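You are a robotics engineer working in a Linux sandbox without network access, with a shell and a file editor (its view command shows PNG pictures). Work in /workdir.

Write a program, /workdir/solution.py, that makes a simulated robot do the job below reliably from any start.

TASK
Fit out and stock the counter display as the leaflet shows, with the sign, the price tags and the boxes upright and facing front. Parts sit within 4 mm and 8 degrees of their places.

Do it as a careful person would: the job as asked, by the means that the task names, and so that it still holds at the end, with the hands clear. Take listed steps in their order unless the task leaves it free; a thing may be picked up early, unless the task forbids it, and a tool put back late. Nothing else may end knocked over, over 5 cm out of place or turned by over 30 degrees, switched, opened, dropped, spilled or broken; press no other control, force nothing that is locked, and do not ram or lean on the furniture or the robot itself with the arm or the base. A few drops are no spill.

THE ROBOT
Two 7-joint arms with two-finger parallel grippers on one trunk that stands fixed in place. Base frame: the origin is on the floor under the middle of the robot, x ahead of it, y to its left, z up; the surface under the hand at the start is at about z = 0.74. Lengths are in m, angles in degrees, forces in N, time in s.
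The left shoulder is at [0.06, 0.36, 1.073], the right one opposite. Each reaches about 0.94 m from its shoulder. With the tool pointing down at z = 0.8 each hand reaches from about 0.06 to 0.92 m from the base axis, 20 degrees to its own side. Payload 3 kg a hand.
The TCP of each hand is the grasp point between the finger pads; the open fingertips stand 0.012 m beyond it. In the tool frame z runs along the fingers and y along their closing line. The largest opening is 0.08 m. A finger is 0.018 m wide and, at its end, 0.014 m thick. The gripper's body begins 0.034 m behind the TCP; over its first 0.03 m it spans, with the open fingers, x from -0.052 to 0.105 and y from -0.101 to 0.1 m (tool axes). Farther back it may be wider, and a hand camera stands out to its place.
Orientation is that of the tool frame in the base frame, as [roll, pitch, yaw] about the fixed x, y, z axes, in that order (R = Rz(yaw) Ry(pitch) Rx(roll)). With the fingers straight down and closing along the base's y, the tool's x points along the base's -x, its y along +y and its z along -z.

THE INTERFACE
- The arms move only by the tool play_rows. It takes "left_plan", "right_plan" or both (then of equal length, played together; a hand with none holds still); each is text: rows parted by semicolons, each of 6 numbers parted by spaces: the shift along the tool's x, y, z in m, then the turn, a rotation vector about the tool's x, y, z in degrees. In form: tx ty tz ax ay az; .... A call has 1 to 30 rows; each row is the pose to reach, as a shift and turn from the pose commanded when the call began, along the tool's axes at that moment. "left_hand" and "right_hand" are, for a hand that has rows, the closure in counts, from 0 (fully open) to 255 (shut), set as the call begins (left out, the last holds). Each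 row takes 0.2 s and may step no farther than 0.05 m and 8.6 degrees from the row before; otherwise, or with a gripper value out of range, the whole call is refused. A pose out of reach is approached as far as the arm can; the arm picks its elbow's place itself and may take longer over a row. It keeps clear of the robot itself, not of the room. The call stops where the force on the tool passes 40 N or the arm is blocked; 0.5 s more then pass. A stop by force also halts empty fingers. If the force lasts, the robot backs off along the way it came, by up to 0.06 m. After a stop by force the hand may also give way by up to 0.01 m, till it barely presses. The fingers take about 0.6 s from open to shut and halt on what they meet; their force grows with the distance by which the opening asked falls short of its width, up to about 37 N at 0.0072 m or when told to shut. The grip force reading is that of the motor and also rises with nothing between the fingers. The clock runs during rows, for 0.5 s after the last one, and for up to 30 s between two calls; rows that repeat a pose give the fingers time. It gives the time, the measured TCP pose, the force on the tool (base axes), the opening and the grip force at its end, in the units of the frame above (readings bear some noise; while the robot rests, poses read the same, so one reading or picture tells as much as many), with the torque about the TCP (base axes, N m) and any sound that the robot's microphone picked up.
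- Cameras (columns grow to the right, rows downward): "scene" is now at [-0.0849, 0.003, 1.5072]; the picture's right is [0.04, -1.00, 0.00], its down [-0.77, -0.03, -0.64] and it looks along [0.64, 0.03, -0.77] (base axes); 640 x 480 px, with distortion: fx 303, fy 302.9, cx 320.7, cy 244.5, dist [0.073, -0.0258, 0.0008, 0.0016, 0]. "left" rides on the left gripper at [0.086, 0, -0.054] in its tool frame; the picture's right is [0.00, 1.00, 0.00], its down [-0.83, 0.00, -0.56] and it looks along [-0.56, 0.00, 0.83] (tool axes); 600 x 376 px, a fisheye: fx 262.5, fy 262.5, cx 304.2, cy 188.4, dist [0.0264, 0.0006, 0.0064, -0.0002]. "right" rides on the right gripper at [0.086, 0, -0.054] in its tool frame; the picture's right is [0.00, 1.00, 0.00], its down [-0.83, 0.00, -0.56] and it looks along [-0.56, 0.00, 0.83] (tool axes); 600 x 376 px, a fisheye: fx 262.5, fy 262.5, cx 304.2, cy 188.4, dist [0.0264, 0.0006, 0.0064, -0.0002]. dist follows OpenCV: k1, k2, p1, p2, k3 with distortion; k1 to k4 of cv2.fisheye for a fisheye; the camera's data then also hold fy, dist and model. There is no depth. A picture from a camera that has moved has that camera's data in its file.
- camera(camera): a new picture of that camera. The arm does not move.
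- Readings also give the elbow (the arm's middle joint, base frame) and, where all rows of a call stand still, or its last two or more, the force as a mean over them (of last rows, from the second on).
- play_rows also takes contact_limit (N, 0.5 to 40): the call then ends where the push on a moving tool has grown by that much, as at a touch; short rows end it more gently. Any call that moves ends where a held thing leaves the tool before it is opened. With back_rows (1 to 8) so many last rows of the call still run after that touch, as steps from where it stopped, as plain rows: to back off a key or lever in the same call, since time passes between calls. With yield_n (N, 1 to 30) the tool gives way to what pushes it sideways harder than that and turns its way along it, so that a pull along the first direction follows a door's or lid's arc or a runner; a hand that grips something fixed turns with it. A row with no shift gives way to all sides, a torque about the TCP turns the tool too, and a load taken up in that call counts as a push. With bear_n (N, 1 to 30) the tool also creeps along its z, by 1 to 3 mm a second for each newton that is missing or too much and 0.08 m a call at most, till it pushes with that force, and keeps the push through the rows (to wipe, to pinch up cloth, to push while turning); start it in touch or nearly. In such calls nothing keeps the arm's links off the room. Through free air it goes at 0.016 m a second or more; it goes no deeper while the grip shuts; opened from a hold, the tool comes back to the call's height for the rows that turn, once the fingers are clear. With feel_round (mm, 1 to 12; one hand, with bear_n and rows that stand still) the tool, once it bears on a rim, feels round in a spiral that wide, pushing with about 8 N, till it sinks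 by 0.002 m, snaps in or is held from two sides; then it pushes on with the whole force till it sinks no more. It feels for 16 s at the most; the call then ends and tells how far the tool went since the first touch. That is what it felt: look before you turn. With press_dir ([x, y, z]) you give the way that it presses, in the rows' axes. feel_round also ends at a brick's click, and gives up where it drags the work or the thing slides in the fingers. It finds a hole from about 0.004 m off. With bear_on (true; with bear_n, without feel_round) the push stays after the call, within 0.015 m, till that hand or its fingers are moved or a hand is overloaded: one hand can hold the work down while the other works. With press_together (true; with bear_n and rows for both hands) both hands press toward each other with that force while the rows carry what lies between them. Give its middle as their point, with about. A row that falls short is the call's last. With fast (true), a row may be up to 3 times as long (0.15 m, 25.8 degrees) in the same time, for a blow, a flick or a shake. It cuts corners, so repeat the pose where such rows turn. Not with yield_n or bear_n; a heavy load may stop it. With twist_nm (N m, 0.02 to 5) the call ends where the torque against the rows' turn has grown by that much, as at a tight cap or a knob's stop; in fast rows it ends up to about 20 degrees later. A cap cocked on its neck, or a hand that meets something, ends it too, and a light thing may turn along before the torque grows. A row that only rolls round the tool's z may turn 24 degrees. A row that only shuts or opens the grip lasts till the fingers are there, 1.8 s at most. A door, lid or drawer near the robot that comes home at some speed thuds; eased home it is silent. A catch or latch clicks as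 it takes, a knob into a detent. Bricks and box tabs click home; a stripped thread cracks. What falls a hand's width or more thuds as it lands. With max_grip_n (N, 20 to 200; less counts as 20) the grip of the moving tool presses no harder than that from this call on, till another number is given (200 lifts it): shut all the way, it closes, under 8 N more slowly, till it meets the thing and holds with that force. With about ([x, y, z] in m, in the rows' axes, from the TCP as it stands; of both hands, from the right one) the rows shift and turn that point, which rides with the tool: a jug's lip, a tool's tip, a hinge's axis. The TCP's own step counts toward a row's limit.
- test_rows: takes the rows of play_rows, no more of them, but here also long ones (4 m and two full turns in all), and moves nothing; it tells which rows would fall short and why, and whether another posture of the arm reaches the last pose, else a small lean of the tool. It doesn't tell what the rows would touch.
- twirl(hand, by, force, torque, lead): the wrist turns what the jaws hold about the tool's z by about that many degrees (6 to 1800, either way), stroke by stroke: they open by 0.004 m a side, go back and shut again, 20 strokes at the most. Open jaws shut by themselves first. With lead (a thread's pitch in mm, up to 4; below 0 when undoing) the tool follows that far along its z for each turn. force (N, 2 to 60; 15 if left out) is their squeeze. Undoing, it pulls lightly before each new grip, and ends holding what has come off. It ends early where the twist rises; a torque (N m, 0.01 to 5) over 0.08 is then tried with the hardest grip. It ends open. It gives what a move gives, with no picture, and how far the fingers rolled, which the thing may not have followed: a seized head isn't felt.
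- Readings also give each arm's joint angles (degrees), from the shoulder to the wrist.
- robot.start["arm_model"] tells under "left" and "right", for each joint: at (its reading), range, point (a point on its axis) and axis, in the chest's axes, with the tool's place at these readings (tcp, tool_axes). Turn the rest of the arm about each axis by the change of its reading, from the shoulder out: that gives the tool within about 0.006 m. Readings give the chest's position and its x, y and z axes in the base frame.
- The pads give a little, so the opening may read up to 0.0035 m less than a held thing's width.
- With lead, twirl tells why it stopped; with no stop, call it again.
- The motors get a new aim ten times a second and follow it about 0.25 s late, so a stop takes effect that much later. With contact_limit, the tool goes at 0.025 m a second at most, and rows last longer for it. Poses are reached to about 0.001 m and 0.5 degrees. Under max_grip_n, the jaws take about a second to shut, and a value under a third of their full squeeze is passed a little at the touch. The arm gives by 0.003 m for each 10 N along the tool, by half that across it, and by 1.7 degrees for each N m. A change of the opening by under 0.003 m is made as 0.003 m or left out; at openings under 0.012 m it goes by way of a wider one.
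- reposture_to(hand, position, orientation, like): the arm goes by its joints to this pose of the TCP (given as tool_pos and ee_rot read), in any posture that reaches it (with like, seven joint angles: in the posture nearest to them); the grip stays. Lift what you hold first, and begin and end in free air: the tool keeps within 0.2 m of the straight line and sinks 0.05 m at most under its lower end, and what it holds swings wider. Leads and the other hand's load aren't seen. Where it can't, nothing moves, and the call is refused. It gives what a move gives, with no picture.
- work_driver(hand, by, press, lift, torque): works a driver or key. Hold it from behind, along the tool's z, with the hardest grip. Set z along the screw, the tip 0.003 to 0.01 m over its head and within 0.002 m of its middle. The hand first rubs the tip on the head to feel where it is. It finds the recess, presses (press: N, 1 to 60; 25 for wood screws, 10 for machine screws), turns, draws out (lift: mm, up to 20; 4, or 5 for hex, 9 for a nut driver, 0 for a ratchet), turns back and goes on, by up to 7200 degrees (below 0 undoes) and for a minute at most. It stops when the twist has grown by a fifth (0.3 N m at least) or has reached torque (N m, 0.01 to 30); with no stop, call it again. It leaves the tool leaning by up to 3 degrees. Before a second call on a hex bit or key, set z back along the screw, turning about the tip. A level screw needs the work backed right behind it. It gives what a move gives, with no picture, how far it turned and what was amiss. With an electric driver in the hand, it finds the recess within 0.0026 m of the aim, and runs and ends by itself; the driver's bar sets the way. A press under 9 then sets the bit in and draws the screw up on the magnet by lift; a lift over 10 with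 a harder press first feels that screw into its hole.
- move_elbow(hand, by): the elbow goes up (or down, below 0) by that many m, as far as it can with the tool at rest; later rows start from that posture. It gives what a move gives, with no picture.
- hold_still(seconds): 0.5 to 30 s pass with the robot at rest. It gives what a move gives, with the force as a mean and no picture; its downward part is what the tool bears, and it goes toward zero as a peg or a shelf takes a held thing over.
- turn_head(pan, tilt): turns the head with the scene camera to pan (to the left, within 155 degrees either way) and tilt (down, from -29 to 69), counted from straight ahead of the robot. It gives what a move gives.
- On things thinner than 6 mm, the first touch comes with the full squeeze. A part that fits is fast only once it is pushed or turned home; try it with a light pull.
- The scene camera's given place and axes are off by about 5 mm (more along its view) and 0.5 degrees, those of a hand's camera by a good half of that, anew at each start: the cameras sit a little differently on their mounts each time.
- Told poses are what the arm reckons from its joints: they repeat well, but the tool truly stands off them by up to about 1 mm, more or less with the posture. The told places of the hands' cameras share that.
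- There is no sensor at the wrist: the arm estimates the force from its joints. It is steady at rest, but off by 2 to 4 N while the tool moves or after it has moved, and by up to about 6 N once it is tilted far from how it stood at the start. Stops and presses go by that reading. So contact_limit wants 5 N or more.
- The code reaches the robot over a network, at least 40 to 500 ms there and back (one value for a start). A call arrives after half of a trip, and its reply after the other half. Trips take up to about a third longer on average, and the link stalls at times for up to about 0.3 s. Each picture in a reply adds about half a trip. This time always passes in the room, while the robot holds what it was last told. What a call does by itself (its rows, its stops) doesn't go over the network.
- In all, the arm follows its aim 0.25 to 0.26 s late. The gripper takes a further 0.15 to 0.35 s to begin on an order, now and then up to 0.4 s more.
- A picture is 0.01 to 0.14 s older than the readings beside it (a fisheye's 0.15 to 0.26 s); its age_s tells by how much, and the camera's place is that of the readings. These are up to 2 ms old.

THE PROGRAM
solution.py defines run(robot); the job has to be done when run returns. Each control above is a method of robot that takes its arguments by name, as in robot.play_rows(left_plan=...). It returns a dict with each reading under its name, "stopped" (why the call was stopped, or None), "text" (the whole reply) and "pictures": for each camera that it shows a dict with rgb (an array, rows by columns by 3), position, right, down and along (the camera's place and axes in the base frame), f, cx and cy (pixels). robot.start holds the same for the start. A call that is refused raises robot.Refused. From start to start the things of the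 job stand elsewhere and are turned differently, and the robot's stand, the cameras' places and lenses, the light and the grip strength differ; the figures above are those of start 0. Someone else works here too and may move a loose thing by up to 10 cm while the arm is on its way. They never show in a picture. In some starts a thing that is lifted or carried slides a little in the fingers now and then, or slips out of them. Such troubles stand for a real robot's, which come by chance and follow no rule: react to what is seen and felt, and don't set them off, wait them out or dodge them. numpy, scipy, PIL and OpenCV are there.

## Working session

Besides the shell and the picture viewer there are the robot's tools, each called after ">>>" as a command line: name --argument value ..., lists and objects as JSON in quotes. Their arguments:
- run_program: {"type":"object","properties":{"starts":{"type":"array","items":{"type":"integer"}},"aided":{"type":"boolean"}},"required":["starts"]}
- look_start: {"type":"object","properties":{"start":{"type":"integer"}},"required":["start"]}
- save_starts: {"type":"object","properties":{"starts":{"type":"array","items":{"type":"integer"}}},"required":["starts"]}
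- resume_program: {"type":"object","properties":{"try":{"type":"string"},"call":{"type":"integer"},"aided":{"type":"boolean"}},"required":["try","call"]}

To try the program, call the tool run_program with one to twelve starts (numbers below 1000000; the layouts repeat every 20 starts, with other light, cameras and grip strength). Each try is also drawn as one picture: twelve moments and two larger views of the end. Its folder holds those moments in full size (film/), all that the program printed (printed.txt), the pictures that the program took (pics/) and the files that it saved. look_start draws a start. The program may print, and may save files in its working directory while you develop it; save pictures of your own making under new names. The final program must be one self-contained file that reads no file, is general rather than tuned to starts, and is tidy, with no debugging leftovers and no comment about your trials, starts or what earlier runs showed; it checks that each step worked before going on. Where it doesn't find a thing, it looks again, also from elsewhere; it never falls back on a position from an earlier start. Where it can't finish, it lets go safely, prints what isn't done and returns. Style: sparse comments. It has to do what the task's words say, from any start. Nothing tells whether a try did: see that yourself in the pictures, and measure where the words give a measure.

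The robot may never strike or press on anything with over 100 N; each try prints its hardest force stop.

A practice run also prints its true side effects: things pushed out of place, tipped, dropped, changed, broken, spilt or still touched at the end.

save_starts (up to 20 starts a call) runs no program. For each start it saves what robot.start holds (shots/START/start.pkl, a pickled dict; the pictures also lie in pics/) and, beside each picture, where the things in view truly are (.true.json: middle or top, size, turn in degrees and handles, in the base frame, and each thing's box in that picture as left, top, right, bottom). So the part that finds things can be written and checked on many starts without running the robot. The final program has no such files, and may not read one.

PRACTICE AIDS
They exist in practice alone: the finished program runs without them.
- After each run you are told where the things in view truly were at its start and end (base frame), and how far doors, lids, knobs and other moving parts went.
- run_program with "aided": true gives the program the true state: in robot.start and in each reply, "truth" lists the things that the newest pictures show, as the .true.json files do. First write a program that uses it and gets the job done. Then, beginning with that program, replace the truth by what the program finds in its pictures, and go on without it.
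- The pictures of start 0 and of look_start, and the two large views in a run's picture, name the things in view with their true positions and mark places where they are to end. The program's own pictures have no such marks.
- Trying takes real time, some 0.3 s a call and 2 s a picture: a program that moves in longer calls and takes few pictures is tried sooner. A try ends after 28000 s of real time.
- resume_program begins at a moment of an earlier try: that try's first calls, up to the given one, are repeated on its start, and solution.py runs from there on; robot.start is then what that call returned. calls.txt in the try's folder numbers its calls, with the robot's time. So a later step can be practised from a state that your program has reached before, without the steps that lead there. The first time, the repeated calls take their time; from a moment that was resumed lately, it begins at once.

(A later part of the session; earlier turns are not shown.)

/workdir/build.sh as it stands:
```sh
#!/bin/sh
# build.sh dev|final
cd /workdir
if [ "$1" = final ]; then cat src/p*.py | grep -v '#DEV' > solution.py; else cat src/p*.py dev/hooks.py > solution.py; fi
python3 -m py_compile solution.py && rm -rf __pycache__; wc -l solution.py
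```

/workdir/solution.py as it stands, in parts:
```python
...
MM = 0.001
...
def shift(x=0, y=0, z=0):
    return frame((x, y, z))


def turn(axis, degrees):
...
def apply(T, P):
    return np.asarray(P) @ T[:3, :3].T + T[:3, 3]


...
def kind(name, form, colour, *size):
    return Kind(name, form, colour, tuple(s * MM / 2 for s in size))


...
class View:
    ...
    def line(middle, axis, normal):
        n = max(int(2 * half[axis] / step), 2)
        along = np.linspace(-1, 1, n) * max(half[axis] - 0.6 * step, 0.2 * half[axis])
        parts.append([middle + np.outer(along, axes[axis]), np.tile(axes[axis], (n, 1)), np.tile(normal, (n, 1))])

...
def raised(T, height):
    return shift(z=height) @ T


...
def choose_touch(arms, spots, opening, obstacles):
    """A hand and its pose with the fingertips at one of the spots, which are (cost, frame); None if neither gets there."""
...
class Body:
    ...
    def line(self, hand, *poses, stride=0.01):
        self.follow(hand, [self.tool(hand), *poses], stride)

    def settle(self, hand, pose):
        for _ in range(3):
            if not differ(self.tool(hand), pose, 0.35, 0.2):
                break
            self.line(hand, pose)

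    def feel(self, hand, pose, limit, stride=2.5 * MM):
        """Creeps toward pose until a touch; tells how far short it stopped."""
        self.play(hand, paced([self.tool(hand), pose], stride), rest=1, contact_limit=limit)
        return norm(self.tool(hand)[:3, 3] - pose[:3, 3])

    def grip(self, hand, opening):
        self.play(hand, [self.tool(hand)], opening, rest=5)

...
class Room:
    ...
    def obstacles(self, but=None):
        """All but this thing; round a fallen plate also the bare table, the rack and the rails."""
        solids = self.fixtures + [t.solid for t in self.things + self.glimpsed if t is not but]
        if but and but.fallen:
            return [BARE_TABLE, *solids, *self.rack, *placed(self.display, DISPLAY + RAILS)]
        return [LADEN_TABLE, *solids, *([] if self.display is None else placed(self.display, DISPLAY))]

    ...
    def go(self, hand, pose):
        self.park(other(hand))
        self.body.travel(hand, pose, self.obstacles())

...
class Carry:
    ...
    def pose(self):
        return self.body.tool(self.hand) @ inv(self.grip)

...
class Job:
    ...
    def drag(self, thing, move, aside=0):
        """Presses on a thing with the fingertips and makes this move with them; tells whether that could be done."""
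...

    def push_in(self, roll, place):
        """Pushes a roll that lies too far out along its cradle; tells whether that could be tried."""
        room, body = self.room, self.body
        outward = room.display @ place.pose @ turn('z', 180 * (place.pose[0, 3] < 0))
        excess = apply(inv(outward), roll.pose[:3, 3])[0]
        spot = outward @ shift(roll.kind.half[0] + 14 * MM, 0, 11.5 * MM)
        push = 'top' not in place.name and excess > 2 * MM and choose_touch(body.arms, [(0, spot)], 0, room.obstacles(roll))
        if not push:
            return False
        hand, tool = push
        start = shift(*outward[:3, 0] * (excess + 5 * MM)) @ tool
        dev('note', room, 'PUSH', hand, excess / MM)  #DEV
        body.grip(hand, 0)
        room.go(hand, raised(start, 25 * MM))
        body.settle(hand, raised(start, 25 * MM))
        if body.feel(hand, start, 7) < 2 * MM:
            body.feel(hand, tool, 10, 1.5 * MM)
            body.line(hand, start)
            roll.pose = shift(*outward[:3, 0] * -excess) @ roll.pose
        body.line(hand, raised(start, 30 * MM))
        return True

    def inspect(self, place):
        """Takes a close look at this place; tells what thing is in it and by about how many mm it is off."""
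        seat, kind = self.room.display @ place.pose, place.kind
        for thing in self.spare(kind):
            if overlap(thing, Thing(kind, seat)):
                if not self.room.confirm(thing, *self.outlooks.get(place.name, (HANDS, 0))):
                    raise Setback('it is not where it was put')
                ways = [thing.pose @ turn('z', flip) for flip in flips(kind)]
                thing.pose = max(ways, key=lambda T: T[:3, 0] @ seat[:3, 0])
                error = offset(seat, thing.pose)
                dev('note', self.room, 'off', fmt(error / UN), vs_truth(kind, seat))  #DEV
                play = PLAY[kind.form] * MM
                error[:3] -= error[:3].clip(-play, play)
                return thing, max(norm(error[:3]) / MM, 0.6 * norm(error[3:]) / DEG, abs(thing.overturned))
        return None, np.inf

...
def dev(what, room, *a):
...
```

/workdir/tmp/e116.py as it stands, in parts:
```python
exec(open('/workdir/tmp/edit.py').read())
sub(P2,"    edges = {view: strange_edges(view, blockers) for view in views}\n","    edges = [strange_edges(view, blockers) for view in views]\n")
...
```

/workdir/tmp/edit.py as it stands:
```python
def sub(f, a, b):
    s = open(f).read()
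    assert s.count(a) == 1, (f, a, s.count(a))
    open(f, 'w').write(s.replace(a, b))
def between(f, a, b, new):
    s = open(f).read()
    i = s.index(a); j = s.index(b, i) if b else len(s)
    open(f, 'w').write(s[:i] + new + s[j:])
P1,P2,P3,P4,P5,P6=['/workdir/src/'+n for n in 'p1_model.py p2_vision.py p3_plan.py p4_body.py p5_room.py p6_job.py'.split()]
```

```bash
cd /workdir; cat > tmp/e29.py <<'E'
exec(open('/workdir/tmp/edit.py').read())
s=open(P6).read()
a=s.index('    def push_in(self, roll, place):'); b=s.index('    def inspect(self, place):')
new='''    def push_in(self, roll, place):
        """Pushes or drags a roll that lies too far out along its cradle; tells whether that could be tried."""
        room, body = self.room, self.body
        outward = room.display @ place.pose @ turn('z', 180 * (place.pose[0, 3] < 0))
        excess = apply(inv(outward), roll.pose[:3, 3])[0]
        if 'top' in place.name or excess < 2 * MM:
            return False
        home = shift(*outward[:3, 0] * -excess)
        end = outward @ shift(roll.kind.half[0] + 14 * MM, 0, 11.5 * MM)
        push = choose_touch(body.arms, [(0, end)], 0, room.obstacles(roll))
        dev('note', room, 'PUSH', bool(push), excess / MM)  #DEV
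        if not push:
            dragged = self.drag(roll, home)
            if dragged:
                roll.pose = home @ roll.pose
            return dragged
        hand, tool = push
        start = shift(*outward[:3, 0] * (excess + 5 * MM)) @ tool
        body.grip(hand, 0)
        room.go(hand, raised(start, 25 * MM))
        body.settle(hand, raised(start, 25 * MM))
        if body.feel(hand, start, 7) < 2 * MM:
            body.feel(hand, tool, 10, 1.5 * MM)
            body.line(hand, start)
            roll.pose = home @ roll.pose
        body.line(hand, raised(start, 30 * MM))
        return True

'''
open(P6,'w').write(s[:a]+new+s[b:])
E
python3 tmp/e29.py; ./build.sh final; cp solution.py final_v29.py; cp -r src src_v29; diff final_v28.py final_v29.py; python3 -c "import solution"; python3 -m pyflakes solution.py 2>/dev/null; wc -l solution.py
```

```text
2164 solution.py
2069c2069
<         """Pushes a roll that lies too far out along its cradle; tells whether that could be tried."""
---
>         """Pushes or drags a roll that lies too far out along its cradle; tells whether that could be tried."""
2073,2075c2073
<         spot = outward @ shift(roll.kind.half[0] + 14 * MM, 0, 11.5 * MM)
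<         push = 'top' not in place.name and excess > 2 * MM and choose_touch(body.arms, [(0, spot)], 0, room.obstacles(roll))
<         if not push:
---
>         if 'top' in place.name or excess < 2 * MM:
2076a2075,2082
>         home = shift(*outward[:3, 0] * -excess)
>         end = outward @ shift(roll.kind.half[0] + 14 * MM, 0, 11.5 * MM)
>         push = choose_touch(body.arms, [(0, end)], 0, room.obstacles(roll))
>         if not push:
>             dragged = self.drag(roll, home)
>             if dragged:
>                 roll.pose = home @ roll.pose
>             return dragged
2085c2091
<             roll.pose = shift(*outward[:3, 0] * -excess) @ roll.pose
---
>             roll.pose = home @ roll.pose
2164 solution.py
```

>>> run_program --starts '[412,413,414,415,416,417,418,419,420,421,427,428]' --aided false

```text
start 412: the program ran to its end; ended at 1419 s after 699 calls; force stops 0; side effects: none; picture: runs/063_start412/film.png
truly, at the start (base frame, m): counter display middle [0.65, 0.175, 0.797], turned -87.0 degrees; white price tag middle [0.358, 0.076, 0.779], turned -90.0 degrees; red price tag middle [0.359, 0.296, 0.779], turned -90.0 degrees; yellow price tag middle [0.358, -0.034, 0.779], turned -90.0 degrees; green price tag middle [0.358, 0.186, 0.779], turned -90.0 degrees; shelf divider middle [0.417, 0.305, 0.784], turned -90.0 degrees; shelf divider middle [0.416, -0.045, 0.784], turned -90.0 degrees; header sign middle [0.416, 0.13, 0.825], turned -90.0 degrees; mini cling film roll middle [0.473, 0.517, 0.767], turned 5.0 degrees; mini cling film roll middle [0.468, 0.605, 0.767], turned 1.0 degrees; mini cling film roll middle [0.464, 0.693, 0.767], turned 4.0 degrees; mini cling film box middle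 [0.699, 0.508, 0.766], turned 4.0 degrees; mini cling film box middle [0.695, 0.583, 0.766], turned 2.0 degrees; mini cling film box middle [0.691, 0.658, 0.766], turned 3.0 degrees; mini cling film box middle [0.687, 0.733, 0.766], turned 1.0 degrees; snack bag roll middle [0.583, -0.156, 0.767], turned -178.0 degrees
truly, at the end (base frame, m): counter display middle [0.65, 0.175, 0.797], turned -87.0 degrees; white price tag middle [0.497, 0.279, 0.777], turned -86.0 degrees; red price tag middle [0.51, 0.053, 0.777], turned -87.0 degrees; yellow price tag middle [0.645, 0.288, 0.838], turned -87.0 degrees; green price tag middle [0.658, 0.062, 0.838], turned -87.0 degrees; shelf divider middle [0.724, 0.179, 0.859], turned 3.0 degrees; shelf divider middle [0.576, 0.171, 0.798], turned -177.0 degrees; header sign middle [0.797, 0.182, 0.9], turned -87.0 degrees; mini cling film roll middle [0.57, 0.283, 0.821], turned -87.0 degrees; mini cling film roll middle [0.538, 0.281, 0.787], turned -87.0 degrees; mini cling film roll middle [0.601, 0.284, 0.787], turned -87.0 degrees; mini cling film box middle [0.688, 0.29, 0.892], turned -87.0 degrees; mini cling film box middle [0.688, 0.289, 0.847], turned -86.0 degrees; mini cling film box middle [0.749, 0.292, 0.892], turned -87.0 degrees; mini cling film box middle [0.748, 0.293, 0.847], turned -86.0 degrees; snack bag roll middle [0.583, 0.058, 0.821], turned 93.0 degrees
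The display is fitted out and stocked.

start 413: the program ran to its end; ended at 1451 s after 693 calls; force stops 0; side effects: none; picture: runs/063_start413/film.png
truly, at the start (base frame, m): counter display middle [0.599, 0.038, 0.797], turned -87.0 degrees; white price tag middle [0.298, -0.023, 0.779], turned -90.0 degrees; red price tag middle [0.297, 0.197, 0.779], turned -90.0 degrees; yellow price tag middle [0.298, -0.133, 0.779], turned -90.0 degrees; green price tag middle [0.297, 0.087, 0.779], turned -90.0 degrees; shelf divider middle [0.355, 0.207, 0.784], turned -90.0 degrees; shelf divider middle [0.356, -0.143, 0.784], turned -90.0 degrees; header sign middle [0.356, 0.032, 0.825], turned -90.0 degrees; mini cling film roll middle [0.408, 0.356, 0.767], turned 1.0 degrees; mini cling film roll middle [0.409, 0.444, 0.767], turned -3.0 degrees; mini cling film roll middle [0.41, 0.532, 0.767], turned 0.0 degrees; mini cling film box middle [0.633, 0.333, 0.766], turned 0.0 degrees; mini cling film box middle [0.634, 0.408, 0.766], turned -2.0 degrees; mini cling film box middle [0.635, 0.483, 0.766], turned 0.0 degrees; mini cling film box middle [0.635, 0.558, 0.766], turned -2.0 degrees; snack bag roll middle [0.445, -0.329, 0.767], turned -175.0 degrees
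truly, at the end (base frame, m): counter display middle [0.599, 0.038, 0.797], turned -87.0 degrees; white price tag middle [0.447, 0.142, 0.777], turned -87.0 degrees; red price tag middle [0.459, -0.083, 0.777], turned -87.0 degrees; yellow price tag middle [0.595, 0.15, 0.838], turned -87.0 degrees; green price tag middle [0.607, -0.074, 0.838], turned -87.0 degrees; shelf divider middle [0.525, 0.034, 0.798], turned 3.0 degrees; shelf divider middle [0.674, 0.042, 0.859], turned -177.0 degrees; header sign middle [0.744, 0.045, 0.9], turned -87.0 degrees; mini cling film roll middle [0.488, 0.146, 0.787], turned 93.0 degrees; mini cling film roll middle [0.52, 0.145, 0.821], turned -87.0 degrees; mini cling film roll middle [0.552, 0.149, 0.787], turned -87.0 degrees; mini cling film box middle [0.638, 0.152, 0.892], turned -87.0 degrees; mini cling film box middle [0.637, 0.152, 0.847], turned -87.0 degrees; mini cling film box middle [0.699, 0.155, 0.892], turned -87.0 degrees; snack bag roll middle [0.564, -0.077, 0.787], turned 93.0 degrees; snack bag roll middle [0.5, -0.08, 0.787], turned 93.0 degrees
The display is fitted out and stocked.

start 414: the program ran to its end; ended at 1641 s after 766 calls; force stops 0; side effects: none; picture: runs/063_start414/film.png
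truly, at the start (base frame, m): counter display middle [0.69, 0.01, 0.797], turned -91.0 degrees; white price tag middle [0.431, -0.029, 0.779], turned -90.0 degrees; red price tag middle [0.431, 0.191, 0.779], turned -90.0 degrees; yellow price tag middle [0.431, -0.139, 0.779], turned -90.0 degrees; green price tag middle [0.431, 0.081, 0.779], turned -90.0 degrees; shelf divider middle [0.489, 0.202, 0.784], turned -90.0 degrees; shelf divider middle [0.489, -0.148, 0.784], turned -90.0 degrees; header sign middle [0.489, 0.027, 0.825], turned -90.0 degrees; mini cling film roll middle [0.515, 0.365, 0.767], turned 1.0 degrees; mini cling film roll middle [0.517, 0.453, 0.767], turned -3.0 degrees; mini cling film roll middle [0.518, 0.541, 0.767], turned 0.0 degrees; mini cling film box middle [0.74, 0.341, 0.766], turned 0.0 degrees; mini cling film box middle [0.741, 0.416, 0.766], turned -2.0 degrees; mini cling film box middle [0.742, 0.491, 0.766], turned 0.0 degrees; mini cling film box middle [0.744, 0.566, 0.766], turned -2.0 degrees; snack bag roll middle [0.528, -0.3, 0.767], turned -179.0 degrees
truly, at the end (base frame, m): counter display middle [0.688, 0.011, 0.797], turned -92.0 degrees; white price tag middle [0.545, 0.128, 0.777], turned -92.0 degrees; red price tag middle [0.539, -0.098, 0.777], turned -92.0 degrees; yellow price tag middle [0.693, 0.124, 0.838], turned -92.0 degrees; green price tag middle [0.687, -0.101, 0.838], turned -91.0 degrees; shelf divider middle [0.762, 0.009, 0.859], turned -2.0 degrees; shelf divider middle [0.614, 0.013, 0.798], turned 178.0 degrees; header sign middle [0.835, 0.007, 0.9], turned -91.0 degrees; mini cling film roll middle [0.618, 0.126, 0.821], turned -92.0 degrees; mini cling film roll middle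 [0.586, 0.126, 0.787], turned -92.0 degrees; mini cling film roll middle [0.649, 0.125, 0.787], turned -92.0 degrees; mini cling film box middle [0.735, 0.123, 0.847], turned -92.0 degrees; mini cling film box middle [0.797, 0.12, 0.892], turned -92.0 degrees; mini cling film box middle [0.735, 0.123, 0.892], turned -92.0 degrees; snack bag roll middle [0.612, -0.1, 0.821], turned -92.0 degrees; snack bag roll middle [0.643, -0.099, 0.787], turned 88.0 degrees
top box, front: the display is not where it was
red roll, back: no hand can take it there
red roll, back: no hand can take it there
red roll, back: no hand can take it there
The display is fitted out and stocked.

start 415: the program ran to its end; ended at 1386 s after 700 calls; force stops 0; side effects: none; picture: runs/063_start415/film.png
truly, at the start (base frame, m): counter display middle [0.587, 0.098, 0.797], turned -91.0 degrees; white price tag middle [0.314, 0.066, 0.779], turned -90.0 degrees; red price tag middle [0.316, 0.286, 0.779], turned -90.0 degrees; yellow price tag middle [0.314, -0.044, 0.779], turned -90.0 degrees; green price tag middle [0.315, 0.176, 0.779], turned -90.0 degrees; shelf divider middle [0.374, 0.296, 0.784], turned -90.0 degrees; shelf divider middle [0.372, -0.054, 0.784], turned -90.0 degrees; header sign middle [0.373, 0.121, 0.825], turned -90.0 degrees; mini cling film roll middle [0.424, 0.457, 0.767], turned 0.0 degrees; mini cling film roll middle [0.427, 0.545, 0.767], turned -4.0 degrees; mini cling film roll middle [0.43, 0.633, 0.767], turned -1.0 degrees; mini cling film box middle [0.648, 0.428, 0.766], turned -1.0 degrees; mini cling film box middle [0.651, 0.503, 0.766], turned -3.0 degrees; mini cling film box middle [0.654, 0.578, 0.766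], turned -2.0 degrees; mini cling film box middle [0.656, 0.653, 0.766], turned -4.0 degrees; snack bag roll middle [0.41, -0.22, 0.767], turned -176.0 degrees
truly, at the end (base frame, m): counter display middle [0.587, 0.098, 0.797], turned -91.0 degrees; white price tag middle [0.443, 0.214, 0.777], turned -91.0 degrees; red price tag middle [0.438, -0.012, 0.777], turned -91.0 degrees; yellow price tag middle [0.591, 0.211, 0.838], turned -91.0 degrees; green price tag middle [0.586, -0.014, 0.838], turned -91.0 degrees; shelf divider middle [0.514, 0.099, 0.798], turned -1.0 degrees; shelf divider middle [0.661, 0.097, 0.859], turned 179.0 degrees; header sign middle [0.733, 0.094, 0.9], turned -91.0 degrees; mini cling film roll middle [0.484, 0.213, 0.787], turned 89.0 degrees; mini cling film roll middle [0.516, 0.212, 0.821], turned -91.0 degrees; mini cling film roll middle [0.548, 0.212, 0.787], turned -91.0 degrees; mini cling film box middle [0.633, 0.21, 0.892], turned -91.0 degrees; mini cling film box middle [0.633, 0.21, 0.847], turned -91.0 degrees; mini cling film box middle [0.695, 0.208, 0.892], turned -91.0 degrees; mini cling film box middle [0.694, 0.208, 0.847], turned -91.0 degrees; snack bag roll middle [0.48, -0.013, 0.787], turned 88.0 degrees
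The display is fitted out and stocked.

start 416: the program ran to its end; ended at 1480 s after 688 calls; force stops 0; side effects: none; picture: runs/063_start416/film.png
truly, at the start (base frame, m): counter display middle [0.635, 0.084, 0.797], turned -92.0 degrees; white price tag middle [0.354, 0.019, 0.779], turned -88.0 degrees; red price tag middle [0.347, 0.239, 0.779], turned -88.0 degrees; yellow price tag middle [0.357, -0.091, 0.779], turned -88.0 degrees; green price tag middle [0.35, 0.129, 0.779], turned -88.0 degrees; shelf divider middle [0.405, 0.251, 0.784], turned -88.0 degrees; shelf divider middle [0.415, -0.099, 0.784], turned -88.0 degrees; header sign middle [0.41, 0.076, 0.825], turned -88.0 degrees; mini cling film roll middle [0.465, 0.417, 0.767], turned 1.0 degrees; mini cling film roll middle [0.467, 0.505, 0.767], turned -3.0 degrees; mini cling film roll middle [0.469, 0.593, 0.767], turned 0.0 degrees; mini cling film box middle [0.689, 0.391, 0.766], turned 0.0 degrees; mini cling film box middle [0.691, 0.466, 0.766], turned -2.0 degrees; mini cling film box middle [0.693, 0.541, 0.766], turned -1.0 degrees; mini cling film box middle [0.695, 0.616, 0.766], turned -3.0 degrees; snack bag roll middle [0.478, -0.27, 0.767], turned -177.0 degrees
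truly, at the end (base frame, m): counter display middle [0.635, 0.084, 0.797], turned -92.0 degrees; white price tag middle [0.493, 0.203, 0.777], turned -92.0 degrees; red price tag middle [0.484, -0.024, 0.777], turned -92.0 degrees; yellow price tag middle [0.641, 0.196, 0.838], turned -92.0 degrees; green price tag middle [0.632, -0.029, 0.838], turned -92.0 degrees; shelf divider middle [0.561, 0.086, 0.798], turned -2.0 degrees; shelf divider middle [0.708, 0.081, 0.859], turned 177.0 degrees; header sign middle [0.782, 0.077, 0.9], turned -92.0 degrees; mini cling film roll middle [0.566, 0.2, 0.821], turned 88.0 degrees; mini cling film roll middle [0.535, 0.2, 0.787], turned -92.0 degrees; mini cling film roll middle [0.598, 0.198, 0.787], turned -92.0 degrees; mini cling film box middle [0.684, 0.194, 0.892], turned -92.0 degrees; mini cling film box middle [0.683, 0.194, 0.847], turned -92.0 degrees; mini cling film box middle [0.745, 0.191, 0.892], turned -92.0 degrees; snack bag roll middle [0.589, -0.027, 0.787], turned -92.0 degrees; snack bag roll middle [0.525, -0.024, 0.787], turned 88.0 degrees
The display is fitted out and stocked.

start 417: the program ran to its end; ended at 1839 s after 822 calls; force stops 0; side effects: none; picture: runs/063_start417/film.png
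truly, at the start (base frame, m): counter display middle [0.59, 0.028, 0.797], turned -93.0 degrees; white price tag middle [0.311, -0.03, 0.779], turned -90.0 degrees; red price tag middle [0.312, 0.19, 0.779], turned -90.0 degrees; yellow price tag middle [0.31, -0.14, 0.779], turned -90.0 degrees; green price tag middle [0.311, 0.08, 0.779], turned -90.0 degrees; shelf divider middle [0.37, 0.2, 0.784], turned -90.0 degrees; shelf divider middle [0.368, -0.15, 0.784], turned -90.0 degrees; header sign middle [0.369, 0.025, 0.825], turned -90.0 degrees; mini cling film roll middle [0.422, 0.351, 0.767], turned 5.0 degrees; mini cling film roll middle [0.417, 0.439, 0.767], turned 1.0 degrees; mini cling film roll middle [0.412, 0.527, 0.767], turned 4.0 degrees; mini cling film box middle [0.648, 0.343, 0.766], turned 4.0 degrees; mini cling film box middle [0.643, 0.418, 0.766], turned 2.0 degrees; mini cling film box middle [0.639, 0.493, 0.766], turned 4.0 degrees; mini cling film box middle [0.635, 0.568, 0.766], turned 2.0 degrees; snack bag roll middle [0.463, -0.305, 0.767], turned 178.0 degrees
truly, at the end (base frame, m): counter display middle [0.59, 0.028, 0.797], turned -93.0 degrees; white price tag middle [0.449, 0.146, 0.777], turned -93.0 degrees; red price tag middle [0.438, -0.078, 0.777], turned -92.0 degrees; yellow price tag middle [0.597, 0.14, 0.838], turned -93.0 degrees; green price tag middle [0.586, -0.085, 0.838], turned -92.0 degrees; shelf divider middle [0.516, 0.031, 0.798], turned -3.0 degrees; shelf divider middle [0.663, 0.024, 0.859], turned -2.0 degrees; header sign middle [0.736, 0.02, 0.9], turned -93.0 degrees; mini cling film roll middle [0.49, 0.145, 0.787], turned 88.0 degrees; mini cling film roll middle [0.554, 0.143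, 0.787], turned 87.0 degrees; mini cling film roll middle [0.522, 0.144, 0.821], turned -93.0 degrees; mini cling film box middle [0.639, 0.138, 0.892], turned -92.0 degrees; mini cling film box middle [0.638, 0.138, 0.847], turned -92.0 degrees; mini cling film box middle [0.7, 0.135, 0.892], turned -93.0 degrees; snack bag roll middle [0.543, -0.083, 0.787], turned -93.0 degrees; snack bag roll middle [0.479, -0.081, 0.787], turned 87.0 degrees
upper divider: stopped in row 11 (right hand): the held thing left the tool; the commanded pose is now the measured one
The display is fitted out and stocked.

start 418: the program ran to its end; ended at 1576 s after 702 calls; force stops 0; side effects: none; picture: runs/063_start418/film.png
truly, at the start (base frame, m): counter display middle [0.591, 0.157, 0.797], turned -93.0 degrees; white price tag middle [0.323, 0.12, 0.779], turned -90.0 degrees; red price tag middle [0.323, 0.34, 0.779], turned -90.0 degrees; yellow price tag middle [0.323, 0.01, 0.779], turned -90.0 degrees; green price tag middle [0.323, 0.23, 0.779], turned -90.0 degrees; shelf divider middle [0.381, 0.35, 0.784], turned -90.0 degrees; shelf divider middle [0.381, 0.0, 0.784], turned -90.0 degrees; header sign middle [0.381, 0.175, 0.825], turned -90.0 degrees; mini cling film roll middle [0.425, 0.507, 0.767], turned 6.0 degrees; mini cling film roll middle [0.419, 0.595, 0.767], turned 2.0 degrees; mini cling film roll middle [0.412, 0.683, 0.767], turned 5.0 degrees; mini cling film box middle [0.651, 0.503, 0.766], turned 5.0 degrees; mini cling film box middle [0.646, 0.578, 0.766], turned 3.0 degrees; mini cling film box middle [0.64, 0.653, 0.766], turned 5.0 degrees; mini cling film box middle [0.635, 0.728, 0.766], turned 3.0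 degrees; snack bag roll middle [0.462, -0.16, 0.767], turned 178.0 degrees
truly, at the end (base frame, m): counter display middle [0.591, 0.156, 0.797], turned -92.0 degrees; white price tag middle [0.449, 0.275, 0.777], turned -92.0 degrees; red price tag middle [0.44, 0.05, 0.777], turned -92.0 degrees; yellow price tag middle [0.597, 0.269, 0.838], turned -92.0 degrees; green price tag middle [0.588, 0.044, 0.838], turned -92.0 degrees; shelf divider middle [0.518, 0.159, 0.798], turned -3.0 degrees; shelf divider middle [0.665, 0.153, 0.859], turned 178.0 degrees; header sign middle [0.737, 0.149, 0.9], turned -92.0 degrees; mini cling film roll middle [0.554, 0.27, 0.787], turned -92.0 degrees; mini cling film roll middle [0.522, 0.271, 0.82], turned 88.0 degrees; mini cling film roll middle [0.49, 0.273, 0.787], turned -92.0 degrees; mini cling film box middle [0.701, 0.264, 0.892], turned -92.0 degrees; mini cling film box middle [0.64, 0.267, 0.892], turned -92.0 degrees; mini cling film box middle [0.638, 0.267, 0.847], turned -93.0 degrees; snack bag roll middle [0.544, 0.045, 0.787], turned -92.0 degrees; snack bag roll middle [0.513, 0.048, 0.82], turned 88.0 degrees
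The display is fitted out and stocked.

start 419: the program ran to its end; ended at 1473 s after 696 calls; force stops 0; side effects: none; picture: runs/063_start419/film.png
truly, at the start (base frame, m): counter display middle [0.706, 0.05, 0.797], turned -91.0 degrees; white price tag middle [0.433, -0.024, 0.779], turned -83.0 degrees; red price tag middle [0.408, 0.194, 0.779], turned -83.0 degrees; yellow price tag middle [0.446, -0.134, 0.779], turned -83.0 degrees; green price tag middle [0.421, 0.085, 0.779], turned -83.0 degrees; shelf divider middle [0.465, 0.211, 0.784], turned -83.0 degrees; shelf divider middle [0.505, -0.137, 0.784], turned -83.0 degrees; header sign middle [0.485, 0.037, 0.825], turned -83.0 degrees; mini cling film roll middle [0.515, 0.374, 0.767], turned 2.0 degrees; mini cling film roll middle [0.515, 0.462, 0.767], turned -2.0 degrees; mini cling film roll middle [0.515, 0.55, 0.767], turned 1.0 degrees; mini cling film box middle [0.74, 0.354, 0.766], turned 1.0 degrees; mini cling film box middle [0.74, 0.429, 0.766], turned -1.0 degrees; mini cling film box middle [0.74, 0.504, 0.766], turned 1.0 degrees; mini cling film box middle [0.74, 0.579, 0.766], turned -1.0 degrees; snack bag roll middle [0.566, -0.327, 0.767], turned -179.0 degrees
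truly, at the end (base frame, m): counter display middle [0.706, 0.05, 0.797], turned -91.0 degrees; white price tag middle [0.561, 0.165, 0.777], turned -90.0 degrees; red price tag middle [0.558, -0.061, 0.777], turned -91.0 degrees; yellow price tag middle [0.709, 0.162, 0.838], turned -91.0 degrees; green price tag middle [0.706, -0.063, 0.838], turned -91.0 degrees; shelf divider middle [0.781, 0.049, 0.859], turned 179.0 degrees; shelf divider middle [0.632, 0.051, 0.798], turned 179.0 degrees; header sign middle [0.851, 0.048, 0.9], turned -91.0 degrees; mini cling film roll middle [0.666, 0.164, 0.787], turned -91.0 degrees; mini cling film roll middle [0.633, 0.165, 0.821], turned -91.0 degrees; mini cling film roll middle [0.602, 0.164, 0.787], turned -91.0 degrees; mini cling film box middle [0.751, 0.161, 0.892], turned -90.0 degrees; mini cling film box middle [0.751, 0.161, 0.847], turned -91.0 degrees; mini cling film box middle [0.813, 0.161, 0.892], turned -91.0 degrees; snack bag roll middle [0.663, -0.061, 0.787], turned -91.0 degrees; snack bag roll middle [0.6, -0.061, 0.787], turned -91.0 degrees
The display is fitted out and stocked.

start 420: the program ran to its end; ended at 1632 s after 779 calls; force stops 0; side effects: none; picture: runs/063_start420/film.png
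truly, at the start (base frame, m): counter display middle [0.699, -0.027, 0.797], turned 1.0 degrees; white price tag middle [0.353, -0.029, 0.779], turned -93.0 degrees; red price tag middle [0.366, 0.19, 0.779], turned -93.0 degrees; yellow price tag middle [0.347, -0.139, 0.779], turned -93.0 degrees; green price tag middle [0.359, 0.08, 0.779], turned -93.0 degrees; shelf divider middle [0.424, 0.197, 0.784], turned -93.0 degrees; shelf divider middle [0.404, -0.153, 0.784], turned -93.0 degrees; header sign middle [0.414, 0.022, 0.825], turned -93.0 degrees; mini cling film roll middle [0.412, 0.369, 0.767], turned 2.0 degrees; mini cling film roll middle [0.413, 0.457, 0.767], turned -2.0 degrees; mini cling film roll middle [0.413, 0.545, 0.767], turned 1.0 degrees; mini cling film box middle [0.637, 0.348, 0.766], turned 1.0 degrees; mini cling film box middle [0.638, 0.423, 0.766], turned -1.0 degrees; mini cling film box middle [0.638, 0.498, 0.766], turned 0.0 degrees; mini cling film box middle [0.638, 0.573, 0.766], turned -2.0 degrees; snack bag roll middle [0.418, -0.309, 0.767], turned -177.0 degrees
truly, at the end (base frame, m): counter display middle [0.699, -0.027, 0.797], turned 1.0 degrees; white price tag middle [0.591, -0.176, 0.777], turned 2.0 degrees; red price tag middle [0.815, -0.171, 0.777], turned 1.0 degrees; yellow price tag middle [0.586, -0.028, 0.838], turned 2.0 degrees; green price tag middle [0.811, -0.023, 0.838], turned 1.0 degrees; shelf divider middle [0.701, -0.1, 0.798], turned 91.0 degrees; shelf divider middle [0.698, 0.047, 0.859], turned -89.0 degrees; header sign middle [0.696, 0.12, 0.9], turned 1.0 degrees; mini cling film roll middle [0.587, -0.071, 0.787], turned -179.0 degrees; mini cling film roll middle [0.59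, -0.103, 0.82], turned -179.0 degrees; mini cling film roll middle [0.59, -0.135, 0.787], turned 1.0 degrees; mini cling film box middle [0.583, 0.075, 0.847], turned 2.0 degrees; mini cling film box middle [0.584, 0.075, 0.892], turned 2.0 degrees; mini cling film box middle [0.585, 0.014, 0.892], turned 1.0 degrees; mini cling film box middle [0.585, 0.014, 0.847], turned 2.0 degrees; snack bag roll middle [0.813, -0.066, 0.787], turned 1.0 degrees
The display is fitted out and stocked.

start 421: the program ran to its end; ended at 1437 s after 721 calls; force stops 0; side effects: none; picture: runs/063_start421/film.png
truly, at the start (base frame, m): counter display middle [0.605, 0.03, 0.797], turned -95.0 degrees; white price tag middle [0.304, -0.023, 0.779], turned -92.0 degrees; red price tag middle [0.313, 0.196, 0.779], turned -92.0 degrees; yellow price tag middle [0.3, -0.133, 0.779], turned -92.0 degrees; green price tag middle [0.309, 0.087, 0.779], turned -92.0 degrees; shelf divider middle [0.371, 0.204, 0.784], turned -92.0 degrees; shelf divider middle [0.357, -0.146, 0.784], turned -92.0 degrees; header sign middle [0.364, 0.029, 0.825], turned -92.0 degrees; mini cling film roll middle [0.432, 0.364, 0.767], turned 2.0 degrees; mini cling film roll middle [0.432, 0.452, 0.767], turned -2.0 degrees; mini cling film roll middle [0.432, 0.54, 0.767], turned 1.0 degrees; mini cling film box middle [0.657, 0.343, 0.766], turned 1.0 degrees; mini cling film box middle [0.657, 0.418, 0.766], turned -1.0 degrees; mini cling film box middle [0.657, 0.493, 0.766], turned 0.0 degrees; mini cling film box middle [0.657, 0.568, 0.766], turned -2.0 degrees; snack bag roll middle [0.513, -0.305, 0.767], turned -176.0 degrees
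truly, at the end (base frame, m): counter display middle [0.605, 0.031, 0.797], turned -95.0 degrees; white price tag middle [0.468, 0.154, 0.777], turned -95.0 degrees; red price tag middle [0.45, -0.069, 0.777], turned -94.0 degrees; yellow price tag middle [0.616, 0.143, 0.838], turned -95.0 degrees; green price tag middle [0.597, -0.082, 0.838], turned -95.0 degrees; shelf divider middle [0.532, 0.036, 0.798], turned -5.0 degrees; shelf divider middle [0.679, 0.025, 0.859], turned -5.0 degrees; header sign middle [0.751, 0.018, 0.9], turned -95.0 degrees; mini cling film roll middle [0.573, 0.147, 0.787], turned -95.0 degrees; mini cling film roll middle [0.509, 0.151, 0.787], turned 85.0 degrees; mini cling film roll middle [0.541, 0.148, 0.82], turned -95.0 degrees; mini cling film box middle [0.659, 0.14, 0.847], turned -95.0 degrees; mini cling film box middle [0.719, 0.134, 0.892], turned -94.0 degrees; mini cling film box middle [0.656, 0.138, 0.892], turned -94.0 degrees; mini cling film box middle [0.719, 0.133, 0.847], turned -94.0 degrees; snack bag roll middle [0.554, -0.077, 0.787], turned -95.0 degrees
The display is fitted out and stocked.

start 427: the program ran to its end; ended at 1799 s after 809 calls; force stops 0; side effects: none; picture: runs/063_start427/film.png
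truly, at the start (base frame, m): counter display middle [0.741, 0.135, 0.797], turned 2.0 degrees; white price tag middle [0.305, 0.07, 0.779], turned -89.0 degrees; red price tag middle [0.302, 0.29, 0.779], turned -89.0 degrees; yellow price tag middle [0.306, -0.04, 0.779], turned -89.0 degrees; green price tag middle [0.303, 0.18, 0.779], turned -89.0 degrees; shelf divider middle [0.36, 0.301, 0.784], turned -89.0 degrees; shelf divider middle [0.364, -0.049, 0.784], turned -89.0 degrees; header sign middle [0.362, 0.126, 0.825], turned -89.0 degrees; mini cling film roll middle [0.401, 0.456, 0.767], turned 1.0 degrees; mini cling film roll middle [0.403, 0.544, 0.767], turned -3.0 degrees; mini cling film roll middle [0.405, 0.632, 0.767], turned 0.0 degrees; mini cling film box middle [0.626, 0.43, 0.766], turned 0.0 degrees; mini cling film box middle [0.627, 0.505, 0.766], turned -2.0 degrees; mini cling film box middle [0.629, 0.58, 0.766], turned -1.0 degrees; mini cling film box middle [0.631, 0.655, 0.766], turned -3.0 degrees; snack bag roll middle [0.467, -0.212, 0.767], turned -177.0 degrees
truly, at the end (base frame, m): counter display middle [0.74, 0.136, 0.797], turned 2.0 degrees; white price tag middle [0.632, -0.014, 0.777], turned 2.0 degrees; red price tag middle [0.857, -0.007, 0.777], turned 2.0 degrees; yellow price tag middle [0.627, 0.134, 0.838], turned 2.0 degrees; green price tag middle [0.852, 0.142, 0.838], turned 2.0 degrees; shelf divider middle [0.738, 0.21, 0.859], turned 92.0 degrees; shelf divider middle [0.742, 0.063, 0.798], turned -88.0 degrees; header sign middle [0.736, 0.283, 0.9], turned 2.0 degrees; mini cling film roll middle [0.63, 0.059, 0.82], turned 2.0 degrees; mini cling film roll middle [0.631, 0.027, 0.787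], turned 2.0 degrees; mini cling film roll middle [0.629, 0.091, 0.787], turned 2.0 degrees; mini cling film box middle [0.623, 0.237, 0.847], turned 3.0 degrees; mini cling film box middle [0.627, 0.175, 0.847], turned 2.0 degrees; mini cling film box middle [0.624, 0.236, 0.892], turned 2.0 degrees; mini cling film box middle [0.626, 0.173, 0.892], turned 2.0 degrees; snack bag roll middle [0.854, 0.098, 0.787], turned 2.0 degrees
The display is fitted out and stocked.

start 428: the program ran to its end; ended at 1892 s after 756 calls; force stops 0; side effects: none; picture: runs/063_start428/film.png
truly, at the start (base frame, m): counter display middle [0.723, 0.112, 0.797], turned -8.0 degrees; white price tag middle [0.355, 0.069, 0.779], turned -91.0 degrees; red price tag middle [0.358, 0.289, 0.779], turned -91.0 degrees; yellow price tag middle [0.353, -0.041, 0.779], turned -91.0 degrees; green price tag middle [0.356, 0.179, 0.779], turned -91.0 degrees; shelf divider middle [0.416, 0.298, 0.784], turned -91.0 degrees; shelf divider middle [0.411, -0.052, 0.784], turned -91.0 degrees; header sign middle [0.413, 0.123, 0.825], turned -91.0 degrees; mini cling film roll middle [0.429, 0.453, 0.767], turned 5.0 degrees; mini cling film roll middle [0.426, 0.541, 0.767], turned 1.0 degrees; mini cling film roll middle [0.422, 0.629, 0.767], turned 4.0 degrees; mini cling film box middle [0.655, 0.442, 0.766], turned 4.0 degrees; mini cling film box middle [0.652, 0.517, 0.766], turned 2.0 degrees; mini cling film box middle [0.649, 0.592, 0.766], turned 3.0 degrees; mini cling film box middle [0.645, 0.667, 0.766], turned 1.0 degrees; snack bag roll middle [0.416, -0.204, 0.767], turned -180.0 degrees
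truly, at the end (base frame, m): counter display middle [0.723, 0.112, 0.797], turned -8.0 degrees; white price tag middle [0.59, -0.016, 0.777], turned -8.0 degrees; red price tag middle [0.814, -0.048, 0.777], turned -8.0 degrees; yellow price tag middle [0.611, 0.13, 0.838], turned -8.0 degrees; green price tag middle [0.835, 0.098, 0.838], turned -8.0 degrees; shelf divider middle [0.734, 0.186, 0.859], turned -98.0 degrees; shelf divider middle [0.713, 0.04, 0.798], turned -98.0 degrees; header sign middle [0.745, 0.26, 0.9], turned -8.0 degrees; mini cling film roll middle [0.604, 0.087, 0.787], turned 172.0 degrees; mini cling film roll middle [0.602, 0.056, 0.821], turned 172.0 degrees; mini cling film roll middle [0.597, 0.025, 0.787], turned -8.0 degrees; mini cling film box middle [0.625, 0.232, 0.847], turned -8.0 degrees; mini cling film box middle [0.627, 0.232, 0.892], turned -8.0 degrees; mini cling film box middle [0.618, 0.172, 0.892], turned -8.0 degrees; mini cling film box middle [0.618, 0.171, 0.847], turned -8.0 degrees; snack bag roll middle [0.819, -0.008, 0.787], turned -8.0 degrees
red roll, top: the display is not where it was
The display is fitted out and stocked.
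```

```bash
cd /workdir; ls runs/063_start414 runs/063_start414/film; cat runs/063_start414/printed.txt; ls runs/063_start414/pics | tail -5; grep -rl "truly" runs/063_start414 | head; ls tmp/*.py | tr '\n' ' '
```

```text
runs/063_start414:
calls.txt
film
film.png
pics
printed.txt
solution.py

runs/063_start414/film:
00_0s.png
01_55s.png
02_102s.png
03_163s.png
04_247s.png
05_383s.png
06_536s.png
07_774s.png
08_912s.png
09_1126s.png
10_1362s.png
11_1641s.png
top box, front: the display is not where it was
red roll, back: no hand can take it there
red roll, back: no hand can take it there
red roll, back: no hand can take it there
The display is fitted out and stocked.
822_right.png
824_right.json
824_right.png
826_right.json
826_right.png
tmp/chk_push.py tmp/col.py tmp/e1.py tmp/e100.py tmp/e101.py tmp/e102.py tmp/e103.py tmp/e104.py tmp/e105.py tmp/e106.py tmp/e107.py tmp/e108.py tmp/e109.py tmp/e110.py tmp/e111.py tmp/e112.py tmp/e113.py tmp/e114.py tmp/e115.py tmp/e116.py tmp/e2.py tmp/e29.py tmp/e3.py tmp/e4.py tmp/e40.py tmp/e41.py tmp/e42.py tmp/e43.py tmp/e44.py tmp/e45.py tmp/e5.py tmp/e6.py tmp/e60.py tmp/e61.py tmp/e7.py tmp/e90.py tmp/e91.py tmp/e92.py tmp/e93.py tmp/e94.py tmp/e95.py tmp/e96.py tmp/e97.py tmp/e98.py tmp/e99.py tmp/edit.py tmp/f1.py tmp/f2.py tmp/f3.py tmp/f4.py tmp/fin.py tmp/g1.py tmp/g2.py tmp/g3.py tmp/g4.py tmp/g5.py tmp/g6.py tmp/g7.py tmp/h1.py tmp/h2.py tmp/h3.py tmp/h4.py tmp/h5.py tmp/h6.py tmp/loose.py tmp/mk1.py tmp/p2_before116.py tmp/show.py tmp/solution_keep.py tmp/t1.py tmp/t10.py tmp/t11.py tmp/t12.py tmp/t13.py tmp/t14.py tmp/t15.py tmp/t16.py tmp/t17.py tmp/t18.py tmp/t19.py tmp/t2.py tmp/t20.py tmp/t21.py tmp/t22.py tmp/t23.py tmp/t24.py tmp/t25.py tmp/t26.py tmp/t27.py tmp/t28.py tmp/t29.py tmp/t3.py tmp/t30.py tmp/t31.py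 tmp/t32.py tmp/t4.py tmp/t40.py tmp/t41.py tmp/t42.py tmp/t43.py tmp/t44.py tmp/t45.py tmp/t46.py tmp/t47.py tmp/t48.py tmp/t49.py tmp/t5.py tmp/t50.py tmp/t51.py tmp/t52.py tmp/t53.py tmp/t54.py tmp/t55.py tmp/t56.py tmp/t57.py tmp/t58.py tmp/t6.py tmp/t60.py tmp/t61.py tmp/t62.py tmp/t63.py tmp/t64.py tmp/t65.py tmp/t66.py tmp/t67.py tmp/t68.py tmp/t69.py tmp/t7.py tmp/t70.py tmp/t71.py tmp/t72.py tmp/t73.py tmp/t74.py tmp/t75.py tmp/t76.py tmp/t77.py tmp/t78.py tmp/t79.py tmp/t8.py tmp/t9.py tmp/u1.py tmp/u10.py tmp/u11.py tmp/u12.py tmp/u13.py tmp/u14.py tmp/u15.py tmp/u16.py tmp/u17.py tmp/u18.py tmp/u19.py tmp/u2.py tmp/u20.py tmp/u3.py tmp/u4.py tmp/u5.py tmp/u6.py tmp/u7.py tmp/u8.py tmp/u9.py tmp/v1.py tmp/v2.py tmp/v3.py tmp/v4.py tmp/x1.py tmp/x2.py tmp/x3.py tmp/x4.py tmp/x5.py tmp/x6.py 
```

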